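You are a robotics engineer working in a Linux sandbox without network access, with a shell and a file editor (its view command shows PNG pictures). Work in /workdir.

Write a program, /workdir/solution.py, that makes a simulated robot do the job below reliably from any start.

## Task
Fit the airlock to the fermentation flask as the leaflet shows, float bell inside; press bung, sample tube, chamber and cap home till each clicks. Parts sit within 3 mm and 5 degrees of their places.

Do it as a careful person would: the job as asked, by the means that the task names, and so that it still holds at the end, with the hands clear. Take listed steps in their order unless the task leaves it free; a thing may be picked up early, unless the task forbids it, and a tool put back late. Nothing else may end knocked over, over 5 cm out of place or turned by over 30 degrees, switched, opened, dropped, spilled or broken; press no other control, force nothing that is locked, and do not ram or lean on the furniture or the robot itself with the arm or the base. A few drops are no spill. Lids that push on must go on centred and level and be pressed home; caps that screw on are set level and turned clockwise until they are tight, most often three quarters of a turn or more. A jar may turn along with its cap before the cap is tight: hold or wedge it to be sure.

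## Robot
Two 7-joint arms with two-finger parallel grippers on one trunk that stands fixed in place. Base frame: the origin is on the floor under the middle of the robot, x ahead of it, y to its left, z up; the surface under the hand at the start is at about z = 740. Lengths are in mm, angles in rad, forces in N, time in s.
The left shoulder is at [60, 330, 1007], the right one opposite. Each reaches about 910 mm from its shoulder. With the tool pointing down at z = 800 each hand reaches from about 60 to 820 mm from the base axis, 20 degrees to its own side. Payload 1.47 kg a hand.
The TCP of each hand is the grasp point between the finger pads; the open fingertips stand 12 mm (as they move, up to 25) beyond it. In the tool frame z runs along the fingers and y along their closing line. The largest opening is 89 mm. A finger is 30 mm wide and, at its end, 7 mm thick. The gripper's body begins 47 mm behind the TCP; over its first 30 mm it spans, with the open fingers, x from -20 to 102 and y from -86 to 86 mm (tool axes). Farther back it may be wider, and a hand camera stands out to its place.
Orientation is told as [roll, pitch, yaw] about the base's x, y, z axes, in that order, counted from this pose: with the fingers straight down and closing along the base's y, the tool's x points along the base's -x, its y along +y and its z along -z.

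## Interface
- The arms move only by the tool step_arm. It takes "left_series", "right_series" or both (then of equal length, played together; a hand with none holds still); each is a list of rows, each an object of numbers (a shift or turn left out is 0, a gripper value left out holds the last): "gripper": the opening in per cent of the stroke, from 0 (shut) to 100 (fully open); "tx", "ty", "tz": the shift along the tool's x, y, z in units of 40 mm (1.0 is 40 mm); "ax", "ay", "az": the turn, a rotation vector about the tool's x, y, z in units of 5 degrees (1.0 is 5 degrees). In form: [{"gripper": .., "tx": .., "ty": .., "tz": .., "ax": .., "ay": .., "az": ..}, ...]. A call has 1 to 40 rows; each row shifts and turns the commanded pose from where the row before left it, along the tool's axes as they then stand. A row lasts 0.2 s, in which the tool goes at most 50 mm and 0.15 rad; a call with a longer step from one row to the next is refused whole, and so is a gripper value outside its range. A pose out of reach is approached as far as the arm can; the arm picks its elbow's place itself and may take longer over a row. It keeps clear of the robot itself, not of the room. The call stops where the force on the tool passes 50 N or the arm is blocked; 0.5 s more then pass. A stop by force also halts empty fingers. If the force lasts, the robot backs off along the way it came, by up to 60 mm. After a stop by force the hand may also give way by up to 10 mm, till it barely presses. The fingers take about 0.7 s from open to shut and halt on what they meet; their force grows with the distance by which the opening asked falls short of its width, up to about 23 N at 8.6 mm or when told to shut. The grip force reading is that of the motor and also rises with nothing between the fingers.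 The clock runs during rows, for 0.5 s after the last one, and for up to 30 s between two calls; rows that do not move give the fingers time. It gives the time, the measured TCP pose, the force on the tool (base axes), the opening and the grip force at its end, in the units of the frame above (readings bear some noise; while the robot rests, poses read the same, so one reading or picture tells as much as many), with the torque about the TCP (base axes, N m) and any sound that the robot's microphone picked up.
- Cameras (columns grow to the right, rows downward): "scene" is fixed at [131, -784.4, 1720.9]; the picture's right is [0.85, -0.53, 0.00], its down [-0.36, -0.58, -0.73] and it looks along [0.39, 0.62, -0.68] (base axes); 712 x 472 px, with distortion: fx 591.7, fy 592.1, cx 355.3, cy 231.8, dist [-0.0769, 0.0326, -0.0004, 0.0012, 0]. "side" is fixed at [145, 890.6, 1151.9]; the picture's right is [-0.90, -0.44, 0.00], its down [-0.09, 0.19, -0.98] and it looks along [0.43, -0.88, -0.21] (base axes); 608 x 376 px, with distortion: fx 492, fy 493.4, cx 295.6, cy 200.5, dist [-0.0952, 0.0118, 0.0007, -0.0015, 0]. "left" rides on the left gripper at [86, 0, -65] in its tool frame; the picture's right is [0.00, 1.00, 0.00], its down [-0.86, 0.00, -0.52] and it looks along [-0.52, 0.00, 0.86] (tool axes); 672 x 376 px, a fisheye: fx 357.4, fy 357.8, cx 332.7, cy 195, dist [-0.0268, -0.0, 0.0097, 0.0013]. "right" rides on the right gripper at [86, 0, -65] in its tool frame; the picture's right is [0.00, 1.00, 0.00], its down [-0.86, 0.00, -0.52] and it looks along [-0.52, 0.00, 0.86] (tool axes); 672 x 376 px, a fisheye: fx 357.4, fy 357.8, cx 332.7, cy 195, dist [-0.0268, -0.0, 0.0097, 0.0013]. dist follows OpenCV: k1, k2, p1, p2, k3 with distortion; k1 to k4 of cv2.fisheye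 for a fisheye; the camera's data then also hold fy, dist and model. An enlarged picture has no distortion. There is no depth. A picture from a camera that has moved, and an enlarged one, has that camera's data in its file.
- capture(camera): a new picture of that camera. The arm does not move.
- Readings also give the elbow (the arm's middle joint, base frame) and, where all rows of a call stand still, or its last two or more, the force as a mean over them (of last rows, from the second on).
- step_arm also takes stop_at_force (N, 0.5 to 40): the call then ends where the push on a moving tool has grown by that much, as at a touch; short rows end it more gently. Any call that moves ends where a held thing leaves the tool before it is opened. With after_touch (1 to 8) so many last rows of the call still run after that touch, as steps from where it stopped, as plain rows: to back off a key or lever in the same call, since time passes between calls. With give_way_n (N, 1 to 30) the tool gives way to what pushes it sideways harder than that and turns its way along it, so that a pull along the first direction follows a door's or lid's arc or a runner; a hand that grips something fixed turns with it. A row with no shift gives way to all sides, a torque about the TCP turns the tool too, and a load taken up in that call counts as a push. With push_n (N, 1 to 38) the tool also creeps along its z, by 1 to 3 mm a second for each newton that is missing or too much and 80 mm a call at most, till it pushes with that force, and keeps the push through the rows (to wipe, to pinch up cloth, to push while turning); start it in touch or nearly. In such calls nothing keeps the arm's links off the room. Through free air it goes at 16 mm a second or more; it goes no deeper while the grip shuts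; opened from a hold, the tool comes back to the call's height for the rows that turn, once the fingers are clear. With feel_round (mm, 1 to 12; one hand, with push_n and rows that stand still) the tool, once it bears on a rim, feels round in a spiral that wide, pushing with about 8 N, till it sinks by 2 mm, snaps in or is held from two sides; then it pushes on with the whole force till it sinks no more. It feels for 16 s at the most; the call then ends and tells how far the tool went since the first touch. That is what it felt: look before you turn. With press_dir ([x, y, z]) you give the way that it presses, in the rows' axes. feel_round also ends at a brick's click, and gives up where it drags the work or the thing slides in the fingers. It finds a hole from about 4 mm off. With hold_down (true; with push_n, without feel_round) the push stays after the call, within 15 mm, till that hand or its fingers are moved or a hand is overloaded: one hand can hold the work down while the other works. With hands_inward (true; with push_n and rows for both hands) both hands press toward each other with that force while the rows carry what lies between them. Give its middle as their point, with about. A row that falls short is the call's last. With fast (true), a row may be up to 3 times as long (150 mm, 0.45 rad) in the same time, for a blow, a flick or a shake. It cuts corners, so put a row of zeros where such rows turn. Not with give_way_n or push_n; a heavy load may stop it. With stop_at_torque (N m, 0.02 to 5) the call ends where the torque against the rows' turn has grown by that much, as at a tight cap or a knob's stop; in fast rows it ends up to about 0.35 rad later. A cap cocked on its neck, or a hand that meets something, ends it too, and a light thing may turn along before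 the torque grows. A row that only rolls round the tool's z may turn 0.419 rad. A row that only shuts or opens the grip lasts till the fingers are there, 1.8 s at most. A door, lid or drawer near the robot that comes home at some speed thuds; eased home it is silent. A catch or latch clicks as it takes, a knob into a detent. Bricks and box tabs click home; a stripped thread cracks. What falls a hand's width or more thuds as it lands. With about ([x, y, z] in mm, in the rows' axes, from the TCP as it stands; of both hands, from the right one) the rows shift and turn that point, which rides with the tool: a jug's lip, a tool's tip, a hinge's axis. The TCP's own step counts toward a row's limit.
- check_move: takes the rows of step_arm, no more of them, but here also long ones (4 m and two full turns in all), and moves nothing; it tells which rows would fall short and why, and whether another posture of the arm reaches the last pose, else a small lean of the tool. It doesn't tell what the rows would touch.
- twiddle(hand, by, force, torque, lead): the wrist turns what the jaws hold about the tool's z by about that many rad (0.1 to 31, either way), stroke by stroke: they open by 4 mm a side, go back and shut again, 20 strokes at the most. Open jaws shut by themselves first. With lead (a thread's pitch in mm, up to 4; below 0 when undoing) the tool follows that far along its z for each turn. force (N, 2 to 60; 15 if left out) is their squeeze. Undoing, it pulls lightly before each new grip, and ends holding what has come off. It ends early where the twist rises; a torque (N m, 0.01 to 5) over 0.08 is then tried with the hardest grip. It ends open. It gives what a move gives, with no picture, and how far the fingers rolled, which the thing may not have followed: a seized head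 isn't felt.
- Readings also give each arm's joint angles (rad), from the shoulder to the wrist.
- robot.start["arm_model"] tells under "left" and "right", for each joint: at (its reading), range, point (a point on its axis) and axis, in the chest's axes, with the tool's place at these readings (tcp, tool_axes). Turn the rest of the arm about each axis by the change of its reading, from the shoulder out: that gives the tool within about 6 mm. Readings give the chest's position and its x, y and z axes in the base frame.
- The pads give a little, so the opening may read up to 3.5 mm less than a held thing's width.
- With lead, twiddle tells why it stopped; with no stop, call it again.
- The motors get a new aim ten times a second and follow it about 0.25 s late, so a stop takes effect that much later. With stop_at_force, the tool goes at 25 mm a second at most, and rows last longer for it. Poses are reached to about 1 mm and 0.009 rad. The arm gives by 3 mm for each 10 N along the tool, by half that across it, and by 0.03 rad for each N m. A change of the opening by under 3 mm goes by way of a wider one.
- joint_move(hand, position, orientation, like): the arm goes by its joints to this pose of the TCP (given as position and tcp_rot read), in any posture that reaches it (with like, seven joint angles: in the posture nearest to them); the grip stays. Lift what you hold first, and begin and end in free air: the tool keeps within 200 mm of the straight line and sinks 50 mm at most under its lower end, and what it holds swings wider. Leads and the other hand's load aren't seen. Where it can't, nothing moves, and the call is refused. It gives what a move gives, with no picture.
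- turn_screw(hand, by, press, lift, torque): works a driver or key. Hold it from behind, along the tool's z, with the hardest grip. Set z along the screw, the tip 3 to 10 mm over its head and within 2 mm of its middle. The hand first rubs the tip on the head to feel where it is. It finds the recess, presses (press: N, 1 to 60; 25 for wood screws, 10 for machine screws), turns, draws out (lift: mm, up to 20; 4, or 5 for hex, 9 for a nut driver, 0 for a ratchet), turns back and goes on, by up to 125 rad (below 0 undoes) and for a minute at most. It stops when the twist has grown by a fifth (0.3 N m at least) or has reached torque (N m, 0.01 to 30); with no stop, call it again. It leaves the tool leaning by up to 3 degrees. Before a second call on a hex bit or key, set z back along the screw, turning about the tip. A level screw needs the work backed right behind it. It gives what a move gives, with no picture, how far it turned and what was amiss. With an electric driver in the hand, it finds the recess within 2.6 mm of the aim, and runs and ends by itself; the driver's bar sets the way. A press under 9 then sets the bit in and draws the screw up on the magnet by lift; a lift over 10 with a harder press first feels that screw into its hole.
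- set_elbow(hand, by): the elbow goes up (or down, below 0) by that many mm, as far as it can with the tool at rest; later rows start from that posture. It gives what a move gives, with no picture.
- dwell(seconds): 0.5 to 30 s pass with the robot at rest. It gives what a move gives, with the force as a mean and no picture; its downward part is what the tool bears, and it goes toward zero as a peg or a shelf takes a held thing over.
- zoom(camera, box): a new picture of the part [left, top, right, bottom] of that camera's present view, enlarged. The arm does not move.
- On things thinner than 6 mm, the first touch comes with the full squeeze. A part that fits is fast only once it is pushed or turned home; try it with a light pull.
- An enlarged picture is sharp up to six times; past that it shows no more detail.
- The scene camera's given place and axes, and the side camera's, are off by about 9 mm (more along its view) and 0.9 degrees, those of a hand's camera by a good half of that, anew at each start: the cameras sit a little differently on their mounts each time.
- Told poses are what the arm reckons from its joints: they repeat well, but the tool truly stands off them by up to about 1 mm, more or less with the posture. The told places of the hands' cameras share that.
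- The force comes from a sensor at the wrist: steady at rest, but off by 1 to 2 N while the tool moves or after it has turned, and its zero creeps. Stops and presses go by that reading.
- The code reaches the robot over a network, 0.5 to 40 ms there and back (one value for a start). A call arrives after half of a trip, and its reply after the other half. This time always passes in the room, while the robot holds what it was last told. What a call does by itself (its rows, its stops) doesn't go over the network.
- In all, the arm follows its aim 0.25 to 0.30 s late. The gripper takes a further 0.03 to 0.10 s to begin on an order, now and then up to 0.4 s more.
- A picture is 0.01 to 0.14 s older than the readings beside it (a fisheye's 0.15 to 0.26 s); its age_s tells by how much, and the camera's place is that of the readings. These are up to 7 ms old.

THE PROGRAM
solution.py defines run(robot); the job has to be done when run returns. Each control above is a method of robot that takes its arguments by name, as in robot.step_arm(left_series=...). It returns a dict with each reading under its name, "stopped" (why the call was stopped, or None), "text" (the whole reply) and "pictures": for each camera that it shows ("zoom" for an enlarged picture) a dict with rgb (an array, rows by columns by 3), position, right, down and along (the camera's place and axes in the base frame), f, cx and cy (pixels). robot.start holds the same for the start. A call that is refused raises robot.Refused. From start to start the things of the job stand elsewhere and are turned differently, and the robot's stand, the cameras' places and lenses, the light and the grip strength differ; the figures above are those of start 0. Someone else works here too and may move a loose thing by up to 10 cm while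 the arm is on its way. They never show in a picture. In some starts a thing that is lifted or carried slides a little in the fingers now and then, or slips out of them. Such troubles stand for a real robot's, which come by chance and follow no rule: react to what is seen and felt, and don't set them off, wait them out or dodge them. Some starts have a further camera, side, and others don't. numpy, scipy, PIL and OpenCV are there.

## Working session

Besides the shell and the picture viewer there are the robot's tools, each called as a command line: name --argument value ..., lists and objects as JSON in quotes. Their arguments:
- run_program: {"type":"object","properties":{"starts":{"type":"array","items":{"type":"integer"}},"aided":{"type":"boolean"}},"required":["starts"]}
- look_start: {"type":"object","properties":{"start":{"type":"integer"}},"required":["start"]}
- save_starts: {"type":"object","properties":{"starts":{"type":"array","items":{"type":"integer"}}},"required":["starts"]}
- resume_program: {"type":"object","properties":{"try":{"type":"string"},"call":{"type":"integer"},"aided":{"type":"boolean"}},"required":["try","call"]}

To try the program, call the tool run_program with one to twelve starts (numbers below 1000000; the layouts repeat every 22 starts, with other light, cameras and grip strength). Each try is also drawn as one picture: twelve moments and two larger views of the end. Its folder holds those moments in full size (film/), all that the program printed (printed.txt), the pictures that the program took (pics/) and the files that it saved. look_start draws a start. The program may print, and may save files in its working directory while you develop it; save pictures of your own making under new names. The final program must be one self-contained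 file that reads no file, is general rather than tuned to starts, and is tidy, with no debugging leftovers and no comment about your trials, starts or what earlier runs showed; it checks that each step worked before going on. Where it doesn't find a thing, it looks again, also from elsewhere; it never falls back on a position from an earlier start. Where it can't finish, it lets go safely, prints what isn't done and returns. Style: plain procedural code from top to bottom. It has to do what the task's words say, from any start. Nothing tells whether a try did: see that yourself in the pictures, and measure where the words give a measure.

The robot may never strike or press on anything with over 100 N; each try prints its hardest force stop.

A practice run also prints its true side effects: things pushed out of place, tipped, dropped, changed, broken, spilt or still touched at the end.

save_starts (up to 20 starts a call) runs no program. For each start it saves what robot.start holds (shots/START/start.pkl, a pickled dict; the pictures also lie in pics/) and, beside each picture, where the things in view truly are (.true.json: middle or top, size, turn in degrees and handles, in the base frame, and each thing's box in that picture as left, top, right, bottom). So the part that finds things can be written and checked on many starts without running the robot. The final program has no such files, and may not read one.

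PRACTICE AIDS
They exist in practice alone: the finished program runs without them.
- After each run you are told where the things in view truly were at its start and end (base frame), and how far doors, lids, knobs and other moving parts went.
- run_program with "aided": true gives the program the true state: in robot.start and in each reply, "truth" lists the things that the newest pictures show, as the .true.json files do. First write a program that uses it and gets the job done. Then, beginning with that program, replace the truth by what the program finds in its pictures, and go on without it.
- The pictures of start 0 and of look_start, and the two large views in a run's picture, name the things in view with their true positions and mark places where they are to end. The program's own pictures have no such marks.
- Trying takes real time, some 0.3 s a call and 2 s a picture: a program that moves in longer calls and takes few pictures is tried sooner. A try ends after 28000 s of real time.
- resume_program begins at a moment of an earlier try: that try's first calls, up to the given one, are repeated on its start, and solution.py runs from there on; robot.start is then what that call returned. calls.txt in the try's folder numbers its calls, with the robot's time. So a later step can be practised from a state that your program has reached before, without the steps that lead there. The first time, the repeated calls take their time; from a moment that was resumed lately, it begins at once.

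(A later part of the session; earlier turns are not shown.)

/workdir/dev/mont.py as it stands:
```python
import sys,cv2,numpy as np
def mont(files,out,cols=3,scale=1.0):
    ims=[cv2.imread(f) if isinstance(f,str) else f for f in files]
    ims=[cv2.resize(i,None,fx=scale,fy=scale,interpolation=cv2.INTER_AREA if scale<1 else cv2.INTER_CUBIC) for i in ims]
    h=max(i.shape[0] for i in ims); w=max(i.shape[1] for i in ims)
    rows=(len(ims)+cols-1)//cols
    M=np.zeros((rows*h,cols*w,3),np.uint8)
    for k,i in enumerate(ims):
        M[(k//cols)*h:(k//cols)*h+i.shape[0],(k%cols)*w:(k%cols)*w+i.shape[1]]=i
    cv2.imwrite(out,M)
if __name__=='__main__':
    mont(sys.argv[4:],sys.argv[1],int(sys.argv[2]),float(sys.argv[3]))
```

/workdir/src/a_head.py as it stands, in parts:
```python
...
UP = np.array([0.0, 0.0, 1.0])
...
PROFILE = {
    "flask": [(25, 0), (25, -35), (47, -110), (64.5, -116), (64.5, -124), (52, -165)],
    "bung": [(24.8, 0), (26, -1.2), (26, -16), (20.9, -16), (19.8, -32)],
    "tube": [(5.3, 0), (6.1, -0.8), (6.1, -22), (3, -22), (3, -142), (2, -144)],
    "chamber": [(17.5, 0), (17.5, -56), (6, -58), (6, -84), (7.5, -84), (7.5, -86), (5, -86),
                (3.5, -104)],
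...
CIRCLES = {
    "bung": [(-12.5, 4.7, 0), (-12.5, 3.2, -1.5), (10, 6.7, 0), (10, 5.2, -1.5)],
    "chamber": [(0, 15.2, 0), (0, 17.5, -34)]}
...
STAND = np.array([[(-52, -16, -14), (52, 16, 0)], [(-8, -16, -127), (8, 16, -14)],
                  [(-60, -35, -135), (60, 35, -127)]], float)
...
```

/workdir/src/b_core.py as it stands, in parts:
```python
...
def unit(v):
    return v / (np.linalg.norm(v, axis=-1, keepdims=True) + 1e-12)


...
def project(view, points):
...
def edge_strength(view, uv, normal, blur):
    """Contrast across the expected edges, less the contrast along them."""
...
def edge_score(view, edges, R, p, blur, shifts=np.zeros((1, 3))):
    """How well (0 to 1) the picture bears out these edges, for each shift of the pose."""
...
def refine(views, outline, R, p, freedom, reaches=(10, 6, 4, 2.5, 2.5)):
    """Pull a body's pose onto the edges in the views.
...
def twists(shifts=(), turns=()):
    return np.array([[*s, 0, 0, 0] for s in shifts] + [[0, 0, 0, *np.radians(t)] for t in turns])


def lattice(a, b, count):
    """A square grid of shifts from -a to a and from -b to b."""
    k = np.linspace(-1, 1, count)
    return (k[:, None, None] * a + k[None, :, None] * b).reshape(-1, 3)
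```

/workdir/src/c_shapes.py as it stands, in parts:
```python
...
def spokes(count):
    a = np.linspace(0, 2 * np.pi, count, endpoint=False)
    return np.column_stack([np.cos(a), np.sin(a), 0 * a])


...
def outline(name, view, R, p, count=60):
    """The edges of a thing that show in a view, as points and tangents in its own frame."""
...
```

run_program --starts '[11,12,15]' --aided true

```text
start 11: the program ran to its end; ended at 229 s after 82 calls; force stops 0; side effects: none; picture: runs/011_start11/film.png
truly, at the start (base frame, mm): fermentation flask middle [468.0, 97.0, 822.0], turned -133.0 degrees; float bell middle [590.0, -29.0, 757.0], turned -98.0 degrees; silicone bung middle [437.0, -111.0, 756.0], turned 54.0 degrees; sample tube middle [596.0, -147.0, 825.0], turned -103.0 degrees; airlock chamber middle [581.0, -215.0, 909.0], turned -103.0 degrees; airlock cap middle [632.0, 30.0, 746.0], turned -106.0 degrees; tube stand middle [589.0, -181.0, 807.0], turned -103.0 degrees
truly, at the end (base frame, mm): fermentation flask middle [468.0, 97.0, 822.0], turned -133.0 degrees; float bell middle [590.0, -29.0, 757.0], turned -98.0 degrees; silicone bung middle [437.0, -111.0, 756.0], turned 54.0 degrees; sample tube middle [596.0, -147.0, 825.0], turned -103.0 degrees; airlock chamber middle [581.0, -215.0, 909.0], turned -103.0 degrees; airlock cap middle [632.0, 30.0, 746.0], turned -106.0 degrees; tube stand middle [589.0, -181.0, 807.0], turned -103.0 degrees; airlock leaflet middle [856.0, 68.0, 873.0], turned -89.0 degrees; gas sachet middle [525.0, 480.0, 792.0], turned -90.0 degrees; culture dish middle [515.0, 610.0, 747.0], turned -75.0 degrees; clamp nut middle [490.0, 715.0, 748.0], turned 0.0 degrees
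 0.38 83.2
bell right 0.2 [0.44 0.65 0.01 1.49 0.17 1.05 1.15] [-2.47 -1.6   2.12 -0.06  0.77  0.29 -0.39] [-0.    0.64 -0.94] 0.23 88.6
bell right 0.2 [ 0.59  0.65 -0.01  1.49 -0.17  1.05 -1.15] [-2.55 -1.5   2.31 -0.01  0.66  0.07 -0.38] [-0.02 -0.47  0.76] 0.15 97.2
bell right 1.3 [ 0.6   0.38 -0.03  2.08 -0.6   0.39 -2.04] [-0.87  0.24  0.99 -0.08 -0.63  0.36  0.36] [ 0.01  0.06 -0.44] 0.2 103.4
cap left 0.7 [ 0.44  0.49  0.02  1.95  0.26  0.36 -0.52] [-0.1  -0.    0.1   0.   -0.1  -0.01  0.07] [-0.35  0.15  1.05] 0.1 121.1
cap left 0.4 [ 0.55  0.86 -0.    1.17 -0.14  1.21 -0.93] [-0.06  0.01  0.11 -0.   -0.09  0.01  0.04] [ 0.24 -0.4  -0.64] 0.38 124.8
cap left 0.2 [0.41 0.81 0.01 1.26 0.16 1.13 1.17] [ 0.13  0.01 -0.19 -0.    0.15  0.02 -0.07] [-0.17  0.44  0.06] 0.35 131.0
cap left 1.3 [0.39 0.5  0.04 1.94 0.55 0.41 2.08] [ 0.29  0.03 -0.33 -0.04  0.27  0.1  -0.17] [1.08 0.46 0.46] 0.42 135.5
stand right 0.6 [ 0.27  0.03 -0.    1.91  0.    1.04 -0.  ] [-1.36  0.23  1.48 -0.02 -0.31  0.05  0.22] [ 0.7  -0.39  0.37] 0.05 147.2
stand right 0.2 [0.07 0.42 0.   1.44 0.14 1.35 1.07] [-0.65  0.15  0.89 -0.   -0.43  0.02  0.27] [-0.19  0.15 -0.9 ] 0.05 151.9
stand right 0.2 [ 0.47  0.42 -0.    1.44 -0.14  1.35 -1.08] [-0.81  0.36  1.26 -0.05 -0.69  0.25  0.39] [-0.12 -0.22 -0.2 ] 0.07 159.2
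stand right 1.3 [ 0.04 -0.24 -0.    2.45  0.46  0.67  2.06] [-1.15 -0.25  1.04 -0.06  0.48  0.28 -0.34] [ 1.03 -0.52  1.16] 0.12 170.1
chamber right 0.0 [ 0.22 -0.14 -0.    2.21  0.    0.7  -0.  ] [-0.96 -0.09  0.91 -0.01  0.3   0.03 -0.22] [-0.39  0.18 -0.75] 0.06 176.7
chamber right 0.2 [0.11 0.27 0.   1.59 0.15 1.34 1.16] [-0.69  0.1   0.84 -0.   -0.27 -0.    0.19] [-0.29 -0.43  0.64] 0.04 181.6
chamber right 0.2 [ 0.33  0.27 -0.    1.59 -0.15  1.34 -1.16] [-0.94  0.32  1.27 -0.04 -0.53  0.19  0.34] [0.21 0.05 0.04] 0.05 188.4
chamber right 1.3 [ 0.08 -0.17  0.    2.26  0.38  0.74  2.24] [-2.13  0.47  2.19  0.01 -0.39 -0.05  0.28] [0.08 0.31 0.08] 0.06 198.6
tube right 2.1 [ 0.5   0.19 -0.01  1.88 -0.41  0.98  1.43] [-2.21 -0.53  2.1   0.01  0.37 -0.06 -0.24] [0.65 0.61 0.95] 0.11 205.3
tube right 1.3 [0.24 0.29 0.01 1.69 0.17 1.14 1.68] [-2.27 -0.82  2.03 -0.04  0.49  0.17 -0.31] [ 0.57 -0.21 -0.34] 0.07 209.2
tube right 0.2 [ 0.41  0.38 -0.    1.54 -0.15  1.28 -1.18] [-2.42 -0.94  2.19 -0.01  0.46  0.03 -0.3 ] [-0.07  0.41 -0.64] 0.06 219.2
tube right 2.2 [0.13 0.18 0.01 1.91 0.48 0.96 1.64] [-2.07 -0.6   1.9  -0.04  0.42  0.22 -0.25] [-0.83 -0.13 -0.14] 0.06 229.0

start 12: the program ran to its end; ended at 207 s after 74 calls; force stops 0; side effects: none; picture: runs/011_start12/film.png
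truly, at the start (base frame, mm): fermentation flask middle [612.0, 85.0, 822.0], turned -60.0 degrees; float bell middle [679.0, 259.0, 757.0], turned -46.0 degrees; silicone bung middle [758.0, 269.0, 756.0], turned 73.0 degrees; sample tube middle [603.0, -94.0, 825.0], turned -67.0 degrees; airlock chamber middle [631.0, -158.0, 909.0], turned -67.0 degrees; airlock cap middle [775.0, 46.0, 746.0], turned -124.0 degrees; tube stand middle [617.0, -126.0, 807.0], turned -67.0 degrees
truly, at the end (base frame, mm): fermentation flask middle [612.0, 85.0, 822.0], turned -60.0 degrees; float bell middle [679.0, 259.0, 757.0], turned -46.0 degrees; silicone bung middle [758.0, 269.0, 756.0], turned 73.0 degrees; sample tube middle [603.0, -94.0, 825.0], turned -67.0 degrees; airlock chamber middle [631.0, -158.0, 909.0], turned -67.0 degrees; airlock cap middle [775.0, 46.0, 746.0], turned -124.0 degrees; tube stand middle [617.0, -126.0, 807.0], turned -67.0 degrees
.15] 0.31 74.7
bell left 0.2 [ 0.19  0.7  -0.01  1.41 -0.16  1.09 -1.16] [-0.31  0.05  0.44 -0.02 -0.32  0.07  0.17] [ 0.47 -0.03  0.36] 0.29 79.6
bell left 0.2 [0.04 0.7  0.01 1.41 0.16 1.09 1.16] [-0.05 -0.    0.07  0.01 -0.06 -0.01  0.04] [-0.58  0.25  0.66] 0.26 86.2
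bell left 1.3 [0.03 0.41 0.03 2.03 0.57 0.4  2.06] [ 0.03 -0.   -0.03 -0.    0.03  0.02 -0.02] [-0.48  0.35  0.26] 0.3 91.0
cap left 0.5 [ 0.34  0.88  0.01  1.28  0.16  0.63 -0.41] [-0.24  0.04  0.35 -0.01 -0.43  0.01  0.24] [ 0.62  0.21 -0.95] 0.34 99.7
cap left 3.4 [ 0.46  1.08 -0.02  0.82 -0.3   1.02 -2.15] [-0.18  0.04  0.46 -0.03 -0.44  0.09  0.13] [-0.12 -1.05  0.01] 0.32 106.0
cap left 3.4 [0.29 1.08 0.02 0.81 0.3  1.02 2.15] [-0.02 -0.01  0.06  0.03 -0.06 -0.02  0.02] [-0.15  0.82 -0.09] 0.27 117.2
cap left 1.3 [0.29 0.88 0.03 1.29 0.35 0.65 2.3 ] [-0.05  0.    0.07 -0.   -0.08 -0.    0.04] [ 0.19  0.02 -0.04] 0.3 119.6
stand right 0.5 [ 0.39  0.12 -0.    1.92 -0.15  0.75  0.39] [-0.57  0.02  0.6  -0.   -0.13  0.02  0.09] [ 0.02 -0.01  0.22] 0.05 132.2
stand right 0.2 [0.16 0.6  0.   1.16 0.14 1.45 1.1 ] [-0.28  0.04  0.44  0.   -0.25 -0.    0.13] [-0.31 -0.55  0.1 ] 0.05 136.5
stand right 0.2 [ 0.54  0.6  -0.    1.16 -0.14  1.45 -1.1 ] [-0.47  0.14  0.83 -0.04 -0.5   0.13  0.24] [-0.48 -0.49  0.3 ] 0.06 144.2
stand right 1.3 [ 0.14 -0.1   0.    2.31  0.46  0.67  2.08] [-0.69 -0.02  0.67 -0.02  0.11  0.04 -0.09] [ 0.6   0.93 -0.54] 0.11 154.8
chamber right 0.0 [ 0.29  0.07 -0.    1.98 -0.    0.73 -0.  ] [-0.57  0.01  0.59  0.   -0.08  0.    0.06] [ 0.04 -0.54 -0.25] 0.07 161.8
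chamber right 0.2 [0.19 0.51 0.   1.23 0.15 1.45 1.19] [-0.29  0.03  0.42  0.01 -0.2  -0.01  0.11] [-0.24 -0.62 -0.36] 0.05 166.4
chamber right 0.2 [ 0.4   0.51 -0.    1.23 -0.15  1.45 -1.19] [-0.47  0.11  0.75 -0.03 -0.4   0.1   0.2 ] [0.32 0.34 0.34] 0.05 173.3
chamber right 1.3 [0.17 0.04 0.01 2.04 0.36 0.76 2.27] [-0.3   0.    0.31  0.   -0.03 -0.01  0.03] [-0.17  0.21 -0.22] 0.06 183.7
tube right 1.1 [ 0.5   0.13 -0.01  2.   -0.31  0.73  0.81] [-0.45  0.01  0.48 -0.   -0.1   0.02  0.07] [-0.53  0.53  0.55] 0.07 190.6
tube right 0.2 [0.33 0.48 0.   1.39 0.15 1.32 1.19] [-0.26  0.02  0.36  0.   -0.17 -0.01  0.1 ] [ 0.2  -0.28 -0.54] 0.08 194.9
tube right 0.2 [ 0.49  0.48 -0.    1.39 -0.15  1.32 -1.19] [-0.52  0.1   0.74 -0.01 -0.38  0.09  0.21] [-0.46 -0.57  0.76] 0.08 202.6
tube right 1.3 [ 0.51  0.1  -0.01  2.06 -0.39  0.67 -2.26] [-1.01  0.11  1.07 -0.03 -0.25  0.09  0.16] [-0.11  0.24 -0.44] 0.1 206.7

start 15: the program ran to its end; ended at 228 s after 77 calls; force stops 0; side effects: none; picture: runs/011_start15/film.png
truly, at the start (base frame, mm): fermentation flask middle [591.0, 117.0, 822.0], turned 150.0 degrees; float bell middle [666.0, -52.0, 757.0], turned 108.0 degrees; silicone bung middle [621.0, 279.0, 756.0], turned -100.0 degrees; sample tube middle [734.0, -144.0, 825.0], turned -95.0 degrees; airlock chamber middle [727.0, -214.0, 909.0], turned -95.0 degrees; airlock cap middle [635.0, -185.0, 746.0], turned 156.0 degrees
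truly, at the end (base frame, mm): fermentation flask middle [591.0, 117.0, 822.0], turned 150.0 degrees; float bell middle [666.0, -52.0, 757.0], turned 108.0 degrees; silicone bung middle [621.0, 279.0, 756.0], turned -100.0 degrees; sample tube middle [734.0, -144.0, 825.0], turned -95.0 degrees; airlock chamber middle [727.0, -214.0, 909.0], turned -95.0 degrees; airlock cap middle [635.0, -185.0, 746.0], turned 156.0 degrees; tube stand middle [731.0, -179.0, 807.0], turned -95.0 degrees; airlock leaflet middle [935.0, 70.0, 873.0], turned -92.0 degrees
ight 1.9 [0.37 0.73 0.01 1.39 0.17 0.95 1.94] [-0.14  0.01  0.19  0.   -0.16 -0.01  0.09] [-0.21 -0.64  0.16] 0.36 99.7
bell right 0.4 [ 0.49  0.96 -0.    0.95 -0.13  1.31 -0.95] [-0.24  0.05  0.5  -0.01 -0.42  0.06  0.17] [-0.19  0.74  0.76] 0.24 109.7
bell right 1.3 [ 0.52  0.53 -0.03  1.84 -0.49  0.46 -2.14] [-0.6   0.13  0.71 -0.06 -0.56  0.24  0.32] [-0.04 -0.57 -0.14] 0.32 116.1
cap right 0.6 [ 0.25  0.33 -0.    2.07 -0.    0.59 -0.  ] [-0.45  0.04  0.46 -0.01 -0.28  0.02  0.2 ] [ 0.81 -0.22  0.  ] 0.58 124.0
cap right 2.6 [-0.2   0.96  0.03  1.26  0.75  1.42 -2.31] [-0.4   0.12  0.65  0.04 -0.54 -0.17  0.26] [0.09 0.43 0.33] 0.46 130.4
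cap right 1.9 [ 0.31  0.5  -0.01  1.8  -0.2   0.78 -1.9 ] [-0.48  0.08  0.56 -0.02 -0.38  0.09  0.23] [-0.28 -0.41 -0.54] 0.53 135.8
cap right 1.5 [ 0.32  0.36 -0.03  2.14 -0.66  0.35 -1.98] [-0.49  0.05  0.52 -0.04 -0.32  0.14  0.21] [ 0.02  0.72 -0.44] 0.59 139.1
stand right 0.6 [ 0.22  0.55 -0.    1.21 -0.    1.23 -0.  ] [-0.33  0.04  0.5  -0.   -0.3   0.02  0.15] [ 0.14 -0.26 -0.03] 0.19 147.1
stand right 1.3 [0.04 0.77 0.   0.9  0.15 1.46 1.64] [-0.13 -0.    0.26  0.02 -0.18 -0.02  0.08] [-0.59  0.35  0.4 ] 0.05 152.5
stand right 1.3 [ 0.4   0.77 -0.    0.9  -0.15  1.46 -1.64] [-0.32  0.1   0.71 -0.03 -0.52  0.11  0.19] [-0.13 -0.25 -0.5 ] 0.06 162.8
stand right 1.3 [0.03 0.19 0.01 1.97 0.41 0.7  2.16] [-0.32  0.01  0.33  0.01 -0.1  -0.02  0.06] [0.53 0.05 0.26] 0.08 174.3
chamber right 0.0 [ 0.17  0.34 -0.    1.62 -0.    0.82 -0.  ] [-0.46  0.05  0.55 -0.   -0.27  0.02  0.17] [-0.58  0.5   0.05] 0.06 181.3
chamber right 1.6 [0.08 0.77 0.   0.83 0.15 1.51 1.73] [-0.09  0.01  0.21 -0.   -0.15 -0.    0.05] [ 0.38 -0.63  0.74] 0.05 186.4
chamber right 1.6 [ 0.27  0.78 -0.    0.83 -0.15  1.51 -1.73] [-0.26  0.07  0.61 -0.03 -0.44  0.08  0.15] [-0.18  0.3  -0.36] 0.04 194.6
chamber right 1.3 [0.05 0.3  0.01 1.7  0.33 0.82 2.33] [-0.16  0.    0.18  0.01 -0.07 -0.02  0.04] [-0.42 -0.3   0.08] 0.06 205.6
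tube right 1.6 [ 0.33  0.57 -0.    1.27 -0.09  1.18  0.62] [-0.28  0.04  0.42 -0.02 -0.26  0.04  0.13] [ 1.03  0.11 -0.4 ] 0.06 212.0
tube right 2.0 [0.2  0.82 0.   0.87 0.14 1.38 2.01] [-0.08  0.01  0.18 -0.   -0.13  0.    0.05] [0.08 0.07 0.16] 0.05 216.4
tube right 2.1 [ 0.22  0.85  0.01  0.88  0.2   1.31 -1.13] [-0.29  0.07  0.63  0.01 -0.51  0.01  0.2 ] [-0.87 -0.27 -0.05] 0.06 224.2
tube right 1.7 [ 0.41  0.53 -0.02  1.44 -0.4   0.95 -2.03] [-0.46  0.09  0.66 -0.03 -0.41  0.14  0.2 ] [ 0.58 -0.08  0.66] 0.07 228.5
```

```bash
cd /workdir && head -8 runs/011_start11/printed.txt | cut -c1-900; cat > dev/ov.py <<'EOF'
import sys,pickle,glob,time
sys.path.insert(0,'/workdir/dev')
from mont import mont
exec(''.join(open(f).read() for f in sorted(glob.glob('/workdir/src/[a-z]_*.py'))))
np.set_printoptions(precision=2,suppress=True,linewidth=170)
def draw(view,name,R,p,im=None,col=(0,255,255),gain=1.4,count=90):
    if im is None: im=np.clip(view['rgb'][:,:,::-1]*gain,0,255).astype(np.uint8).copy()
    P,T=outline(name,view,R,p,count)
    for u,v in project(view,P@R.T+p): cv2.circle(im,(int(u*8),int(v*8)),8,col,-1,cv2.LINE_AA,3)
    return im
EOF
cat > dev/t.py <<'EOF'
exec(open('/workdir/dev/ov.py').read())
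ims={}
for d in sorted(glob.glob('runs/011_*')):
    L=pickle.load(open(d+'/log.pkl','rb'))
    for n in ['flask','bung','bell','cap','stand','chamber','tube']:
        V=[v for m,v,t in L if m==n]; R,p0=V[0]['things'][n]
        fr=twists([(3,0,0),(0,3,0),(0,0,1)],[(0,0,3)])
        out=[]
        for v in V:
            R1,p,sh=refine([v],lambda v,R,p:outline(n,v,R,p),R,p0,fr,(20,14,10,6,4,2.5,2.5))
            out.append(f'{p-p0} {sh:.2f}'); ims.setdefault(n,[]).append(draw(v,n,R1,p))
        print(d[-2:],n,*out)
mont(ims['flask'][:4]+ims['stand'][:4]+ims['chamber'][:4],'dev/m.png',4,.72)
mont(ims['bung'][4:8]+ims['tube'][4:8]+ims['cap'][4:6]+ims['bell'][4:6],'dev/m2.png',4,.72)
EOF
python3 dev/t.py
```

```text
left [-0.717, -0.435, -0.021, 1.983, -0.014, 1.422, 0.047]
right [-0.716, -0.436, -0.021, 1.986, -0.017, 1.419, 0.049]
True [ 85.67   0.26 -62.28] [-0.276, -0.215, 0.524, 2.063, -0.058, 0.745, 0.3]
True [ 87.64  10.29 -59.54] [-0.269, -0.216, 0.513, 2.065, -0.04, 0.742, 0.283]
{'stopped': None, 'text': 'right hand would fall short: row 1, 2 (row 1: the arm is stretched; short by 187.0 mm and 0.0 rad; another posture of the arm reaches the last pose)', 'right hand would fall short': 'row 1, 2 (row 1: the arm is stretched; short by 187.0 mm and 0.0 rad; another posture of the arm reaches the last pose)', 'pictures': {}}
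flask left 0.0 [ 0.52 -0.32 -0.    2.37  0.    0.73 -0.  ] [-0.55 -0.05  0.52 -0.    0.28  0.02 -0.21] [-1.6  -0.31 -1.08] 0.05 32.0
flask left 0.2 [ 0.73  0.12 -0.    1.82 -0.15  1.28 -1.06] [-0.56  0.02  0.6  -0.   -0.08  0.01  0.06] [ 0.53 -0.69 -0.08] 0.09 36.1
flask left 0.2 [0.31 0.12 0.   1.82 0.15 1.28 1.06] [-0.26 -0.    0.28  0.   -0.03 -0.01  0.03] [-0.74  0.29  0.62] 0.1 42.4
11 flask [-0.89  0.29 -1.81] 0.93 [ 0.26  0.75 -1.18] 0.87 [ 0.64 -0.05 -1.34] 0.70 [ 0.89  0.34 -1.14] 0.82
11 bung [-2.2   0.64  1.81] 0.37 [-2.56  1.44  0.68] 0.69 [-1.58  0.67  0.79] 0.64 [-1.63  0.86  0.68] 0.74
11 bell [-0.79  0.99  0.58] 0.30 [-1.72  1.8  -2.16] 0.37 [-0.03  0.61  1.51] 0.95 [-0.42  1.35  0.6 ] 0.98
11 cap [ 0.38  0.92 -0.58] 0.79 [1.07 0.81 0.24] 0.75 [ 0.97 -0.14 -0.02] 0.78 [ 1.01  0.3  -0.49] 0.80
11 stand [-2.39  1.62 -0.15] 0.65 [-2.13  0.07  0.22] 0.58 [-1.12  3.2   0.08] 0.69 [-5.96 -1.5   2.52] 0.52
11 chamber [0.21 0.05 0.47] 0.20 [-1.81  2.1  -0.44] 0.49 [-1.12 -0.87 -0.31] 0.46 [-3.21  0.21  1.56] 0.37
11 tube [-1.35  2.07  0.36] 0.66 [-1.32  2.4   0.25] 0.59 [-0.73  1.13  0.95] 0.64 [0. 0. 0.] 0.00
12 flask [-1.32 -0.75 -2.  ] 0.90 [-0.36  0.15 -0.8 ] 0.89 [ 0.2  -1.26 -1.  ] 0.88 [ 0.44 -0.76 -1.2 ] 0.90
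12 bung [-0.86  0.43 -0.35] 0.68 [0.06 0.33 1.17] 0.67 [ 0.09 -0.3   0.44] 0.69 [0.27 0.07 0.36] 0.72
12 bell [-1.42 -0.58 -0.48] 0.89 [-0.81 -0.22  0.01] 0.90 [-0.49 -1.22  0.11] 0.94 [-0.28 -0.86  0.26] 0.96
12 cap [-1.03 -0.53 -0.2 ] 0.80 [ 0.11 -0.12  0.13] 0.78 [-0.21 -0.87  0.3 ] 0.78 [-0.42 -1.29  0.01] 0.78
12 stand [-1.16  1.63 -0.89] 0.76 [ 0.89  0.28 -0.1 ] 0.70 [-1.24  1.77 -0.65] 0.70 [-3.68 -2.17  3.11] 0.37
12 chamber [-0.44  0.54  1.87] 0.46 [-0.56  2.03 -1.09] 0.46 [ 0.29 -0.43 -0.24] 0.44 [0.7  1.25 0.29] 0.46
12 tube [ 0.22  1.33 -0.07] 0.65 [0.18 1.66 0.42] 0.70 [0.58 1.1  0.88] 0.69 [1.21 0.35 0.33] 0.68
15 flask [ 0.11 -1.07 -1.28] 0.86 [-0.14 -1.03 -1.47] 0.79 [ 1.39 -0.08 -1.22] 0.80 [-0.27 -0.05 -1.74] 0.77
15 bung [ 0.12 -0.22 -0.13] 0.68 [-0.07  0.33  0.28] 0.68 [ 0.22 -0.06  0.39] 0.73 [0.56 0.5  0.  ] 0.69
15 bell [-1.13  0.21  0.21] 0.96 [ 0.22  1.25 -0.94] 0.50 [-0.8  -0.71 -0.14] 0.92 [0.56 0.44 0.96] 0.95
15 cap [-1.41  0.13  1.38] 0.63 [-0.68 -0.48  0.52] 0.69 [-0.56 -0.17  0.73] 0.79 [-0.4   0.3   1.58] 0.80
15 stand [-2.31  1.21 -0.26] 0.67 [-1.03 -1.15 -0.47] 0.79 [-0.2   1.27  0.05] 0.60 [-2.94 -1.49  1.63] 0.36
15 chamber [-0.11  0.53 -1.7 ] 0.26 [-0.21  2.    0.36] 0.49 [-0.2   0.14  0.58] 0.51 [-0.83 -0.69  1.9 ] 0.38
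15 tube [-1.61  0.8  -0.05] 0.68 [-0.61  1.92  0.61] 0.57 [-1.15  0.35  0.59] 0.65 [-0.07  0.49  1.26] 0.78
```

View /workdir/dev/m.png

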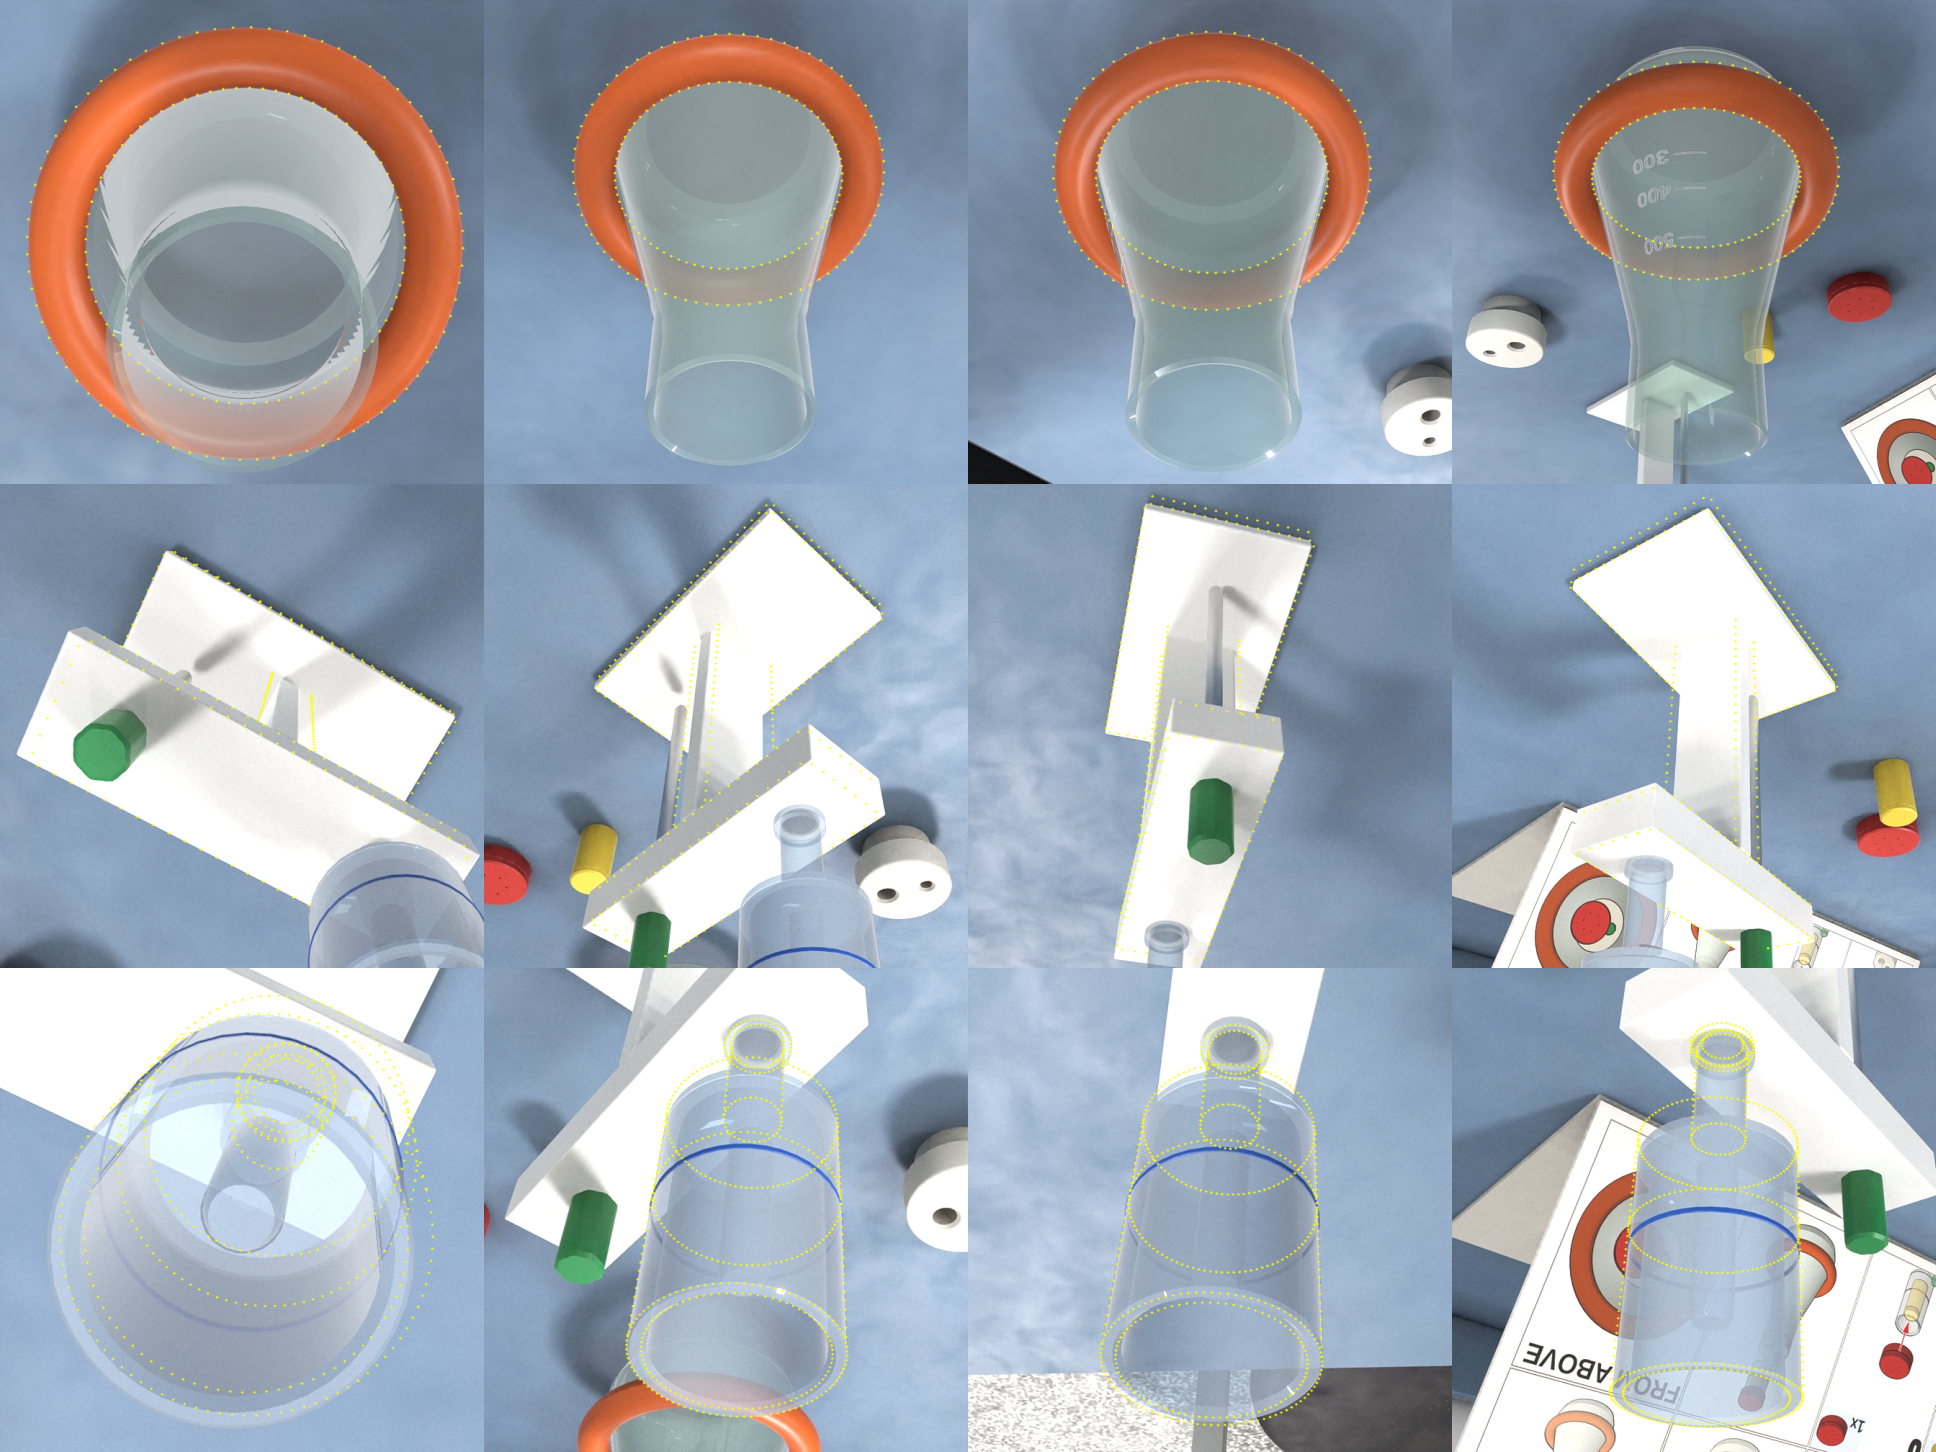

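```bash
cd /workdir && cat > src/f_fit.py <<'EOF'


# ------------------------------------------------------------ finding things

def fit(view, name, guesses, a, b, freedom, keep=3):
    """The best pose of a thing in a view, and how well its edges bear it out (0 to 1).

    Each guessed pose is tried at shifts of up to a and b, and the best few are refined.
    """
    scale = view["focal"][0] / np.linalg.norm(guesses[0][1] - view["eye"])
    span = scale * max(np.linalg.norm(a), np.linalg.norm(b))
    blur = 2 if span < 25 or scale < 2.5 else 3 if span < 45 else 5
    shifts = lattice(a, b, int(np.clip(span / blur, 2, 22)) * 2 + 1)
    rough = []
    for R, p in guesses:
        scores = edge_score(view, outline(name, view, R, p, 30), R, p, blur, shifts)
        for _ in range(keep):
            best = shifts[scores.argmax()]
            rough.append((scores.max(), R, p + best))
            scores[np.linalg.norm(shifts - best, axis=1) * scale < 2 * blur] = 0
    fine = []
    for _, R, p in sorted(rough, key=lambda entry: -entry[0])[:keep]:
        R, p, share = refine([view], lambda view, R, p: outline(name, view, R, p), R, p, freedom,
                             (2 * blur, 1.5 * blur, 4, 2.5, 2.5))
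        fine.append((R, p, share))
    return max(fine, key=lambda entry: entry[2])
EOF
cat > dev/rz.py <<'EOF'
exec(open('/workdir/dev/ov.py').read())
X,Y=np.eye(3)[:2]
def fits(n):
    out=[]
    for d in sorted(glob.glob('runs/011_*')):
        for m,v,t in pickle.load(open(d+'/log.pkl','rb')):
            if m==n:
                R,p0=v['things'][n]
                R1,p,sh=fit(v,n,[(R,p0)],5*X,5*Y,twists([(3,0,0),(0,3,0),(0,0,.7)],[(0,0,3)]))
                out.append((v,R1,p,sh,p-p0))
    return out
def rzmap(n,F,rs,zs,x=0,half=None):
    acc=np.zeros((len(zs),len(rs))); o=spokes(48); cnt=0
    for v,R,p,sh,_ in F:
        if sh<.3: continue
        P=(rs[None,:,None,None]*o+zs[:,None,None,None]*UP+[x,0,0])@R.T+p
        uv=project(v,P); nn=unit(project(v,P+.1*np.cross(UP,o)@R.T)-uv)[...,::-1]*[1,-1]
        s=np.array([edge_strength(v,a,b,1.3) for a,b in zip(uv,nn)]); s=s/(s+.02)
        acc+=s.mean(-1); cnt+=1
    return acc/cnt
if __name__=='__main__':
  from scipy.ndimage import maximum_filter
  for n,rs,zs,x in [('chamber',np.arange(2,19,.1),np.arange(2,-90,-.2),0),('flask',np.arange(18,28,.1),np.arange(5,-5,-.2),0),('bung',np.arange(18,28,.1),np.arange(2,-34,-.2),0),('bung',np.arange(2,8,.1),np.arange(2,-5,-.1),10),('bung',np.arange(2,8,.1),np.arange(2,-5,-.1),-12.5),('cap',np.arange(17,23,.1),np.arange(2,-15,-.1),0),('bell',np.arange(8,12,.1),np.arange(2,-38,-.1),0),('tube',np.arange(4,8,.1),np.arange(2,-25,-.1),0)]:
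    F=fits(n); A=rzmap(n,F,rs,zs,x)
    pk=np.argwhere((A==maximum_filter(A,(9,7)))); pk=sorted(pk,key=lambda k:-A[k[0],k[1]])[:14 if n=='chamber' else 5]
    print(n,x,'share',np.array([f[3] for f in F]),'mean dz',np.mean([f[4][2] for f in F]).round(2))
    print('   ',[(round(rs[j],1),round(zs[i],1),round(A[i,j],2)) for i,j in pk].__repr__().replace('np.float64',''))
EOF
python3 dev/rz.py
```

```text
chamber 0 share [0.41 0.48 0.47 0.45 0.45 0.46 0.44 0.44 0.36 0.49 0.52 0.4 ] mean dz 0.3
    [((17.6), (-31.2), (0.53)), ((17.6), (-30.0), (0.51)), ((17.5), (-0.2), (0.49)), ((5.5), (-86.6), (0.46)), ((7.9), (-85.8), (0.44)), ((17.6), (-53.0), (0.42)), ((7.9), (-83.0), (0.36)), ((14.5), (-0.8), (0.36)), ((6.1), (-83.0), (0.35)), ((15.8), (-1.8), (0.34)), ((17.6), (-2.6), (0.33)), ((15.8), (0.4), (0.33)), ((14.6), (-3.0), (0.31)), ((16.9), (-52.0), (0.29))]
flask 0 share [0.84 0.77 0.67 0.76 0.7  0.83 0.83 0.84 0.76 0.62 0.74 0.55] mean dz -0.83
    [((25.2), (1.4), (0.51)), ((22.4), (1.2), (0.48)), ((24.1), (2.4), (0.45)), ((23.4), (2.4), (0.43)), ((25.4), (-1.2), (0.35))]
bung 0 share [0.71 0.69 0.65 0.74 0.68 0.66 0.69 0.72 0.68 0.68 0.73 0.69] mean dz 0.29
    [((25.9), (-0.8), (0.79)), ((26.1), (-16.0), (0.43)), ((19.5), (-32.0), (0.31)), ((26.2), (-9.4), (0.23)), ((26.2), (-8.0), (0.23))]
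bung 10 share [0.71 0.69 0.65 0.74 0.68 0.66 0.69 0.72 0.68 0.68 0.73 0.69] mean dz 0.29
    [((5.2), (-1.4), (0.9)), ((6.7), (-0.0), (0.69)), ((5.4), (1.2), (0.33)), ((4.7), (2.0), (0.29)), ((3.2), (-2.4), (0.28))]
bung -12.5 share [0.71 0.69 0.65 0.74 0.68 0.66 0.69 0.72 0.68 0.68 0.73 0.69] mean dz 0.29
    [((3.2), (-1.5), (0.89)), ((4.7), (-0.0), (0.7)), ((3.8), (0.8), (0.34)), ((2.8), (1.9), (0.32)), ((5.4), (-2.9), (0.16))]
cap 0 share [0.8  0.74 0.78 0.81 0.79 0.78 0.78 0.78 0.62 0.67 0.78 0.8 ] mean dz 0.29
    [((21.0), (-1.1), (0.88)), ((20.0), (-0.1), (0.72)), ((21.2), (-4.4), (0.51)), ((21.4), (-3.6), (0.5)), ((21.1), (-12.6), (0.44))]
bell 0 share [0.93 0.92 0.96 0.98 0.89 0.9  0.95 0.96 0.96 0.9  0.92 0.94] mean dz 0.55
    [((10.5), (-0.9), (0.85)), ((9.5), (-0.0), (0.69)), ((10.5), (-34.5), (0.51)), ((10.8), (-2.7), (0.5)), ((10.7), (-29.3), (0.29))]
tube 0 share [0.68 0.71 0.61 0.   0.65 0.72 0.7  0.68 0.68 0.55 0.62 0.78] mean dz 0.27
    [((6.2), (-0.9), (0.74)), ((5.2), (0.2), (0.64)), ((6.2), (-21.9), (0.45)), ((6.0), (0.8), (0.31)), ((6.4), (-5.2), (0.3))]
```

```bash
cd /workdir && cat > dev/t.py <<'EOF'
__name__='x'
exec(open('/workdir/dev/rz.py').read())
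PROFILE['chamber']=[(17.5,0),(17.5,-53),(6,-53),(6,-83),(8,-83),(8,-86),(5,-86),(3.5,-104)]
CIRCLES['chamber']=[(0,15.2,0),(0,17.6,-30),(0,17.6,-31.2)]
F=fits('chamber'); rs=np.arange(2,19,.1); zs=np.arange(3,-90,-.2)
print([round(f[3],2) for f in F], np.array([f[4] for f in F]).T)
A=rzmap('chamber',F,rs,zs); im=cv2.resize(np.clip((A-.08)*600,0,255).astype(np.uint8),None,fx=2,fy=2)
im=cv2.cvtColor(im,cv2.COLOR_GRAY2BGR)
for r in range(4,19,2): cv2.putText(im,str(r),(int((r-2)*20)-5,10),0,.4,(0,255,255))
for z in range(0,90,10): cv2.putText(im,str(z),(0,int((z+3)*10)+4),0,.4,(0,255,255))
a=[cv2.resize(np.clip(F[k][0]['rgb'][:,:,::-1]*2.2-100,0,255).astype(np.uint8),(465,465)) for k in (4,5,6,8,9,10)]
cv2.imwrite('dev/m.png',np.hstack([im[:930],np.vstack([np.hstack(a[:3]),np.hstack(a[3:])])]))
# stand dims
from scipy.optimize import minimize
S=[(v,v['things']['stand']) for d in sorted(glob.glob('runs/011_*')) for m,v,t in pickle.load(open(d+'/log.pkl','rb')) if m=='stand']
def setd(d):
    STAND[:]=[[(-d[0],-d[1],-d[2]),(d[0],d[1],0)],[(-d[3],-d[4],-135+d[7]),(d[3],d[4],-d[2])],[(-d[5],-d[6],-135),(d[5],d[6],-135+d[7])]]
d=np.array([55,16,14,5,14,60,35,5.])
for it in range(3):
    setd(d); P=[fit(v,'stand',[g],4*X,4*Y,twists([(3,0,0),(0,3,0),(0,0,.7)],[(0,0,3)])) for v,g in S]
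    for k in range(8):
        c=[]
        for e in np.arange(-3,3.1,.25):
            dd=d.copy(); dd[k]+=e; setd(dd); c.append((sum(edge_score(v,outline('stand',v,R,p,120),R,p,1.3)[0] for (v,g),(R,p,s) in zip(S,P)),e))
        d[k]+=max(c)[1]
    print(d,np.array([p[2] for p in P]))
EOF
python3 dev/t.py
```

```text
[np.float64(0.53), np.float64(0.65), np.float64(0.68), np.float64(0.73), np.float64(0.51), np.float64(0.67), np.float64(0.63), np.float64(0.74), np.float64(0.55), np.float64(0.67), np.float64(0.63), np.float64(0.7)] [[-2.37 -1.94 -1.04 -0.9  -0.34 -0.37  0.3   1.   -1.07 -0.21  0.01  1.04]
 [ 1.43  2.38 -0.37  2.2   0.76  1.74 -0.37  1.53  0.82  2.05 -0.29  1.05]
 [-0.29 -0.55 -0.73  0.77 -0.77 -0.87 -0.19  0.28  0.42  0.31  0.34  1.21]]
[55.5  16.25 15.25  5.25 15.25 60.25 35.    5.25] [0.78 0.67 0.74 0.63 0.77 0.78 0.81 0.74 0.9  0.78 0.59 0.72]
[55.75 16.   15.5   4.   15.75 60.25 35.    5.  ] [0.7  0.81 0.85 0.86 0.73 0.88 0.91 0.73 0.74 0.96 0.77 0.81]
[55.5  16.   15.75  3.75 15.75 60.25 35.    5.  ] [0.86 0.97 0.98 0.95 0.9  0.93 0.97 0.88 0.94 1.   0.88 0.95]
```

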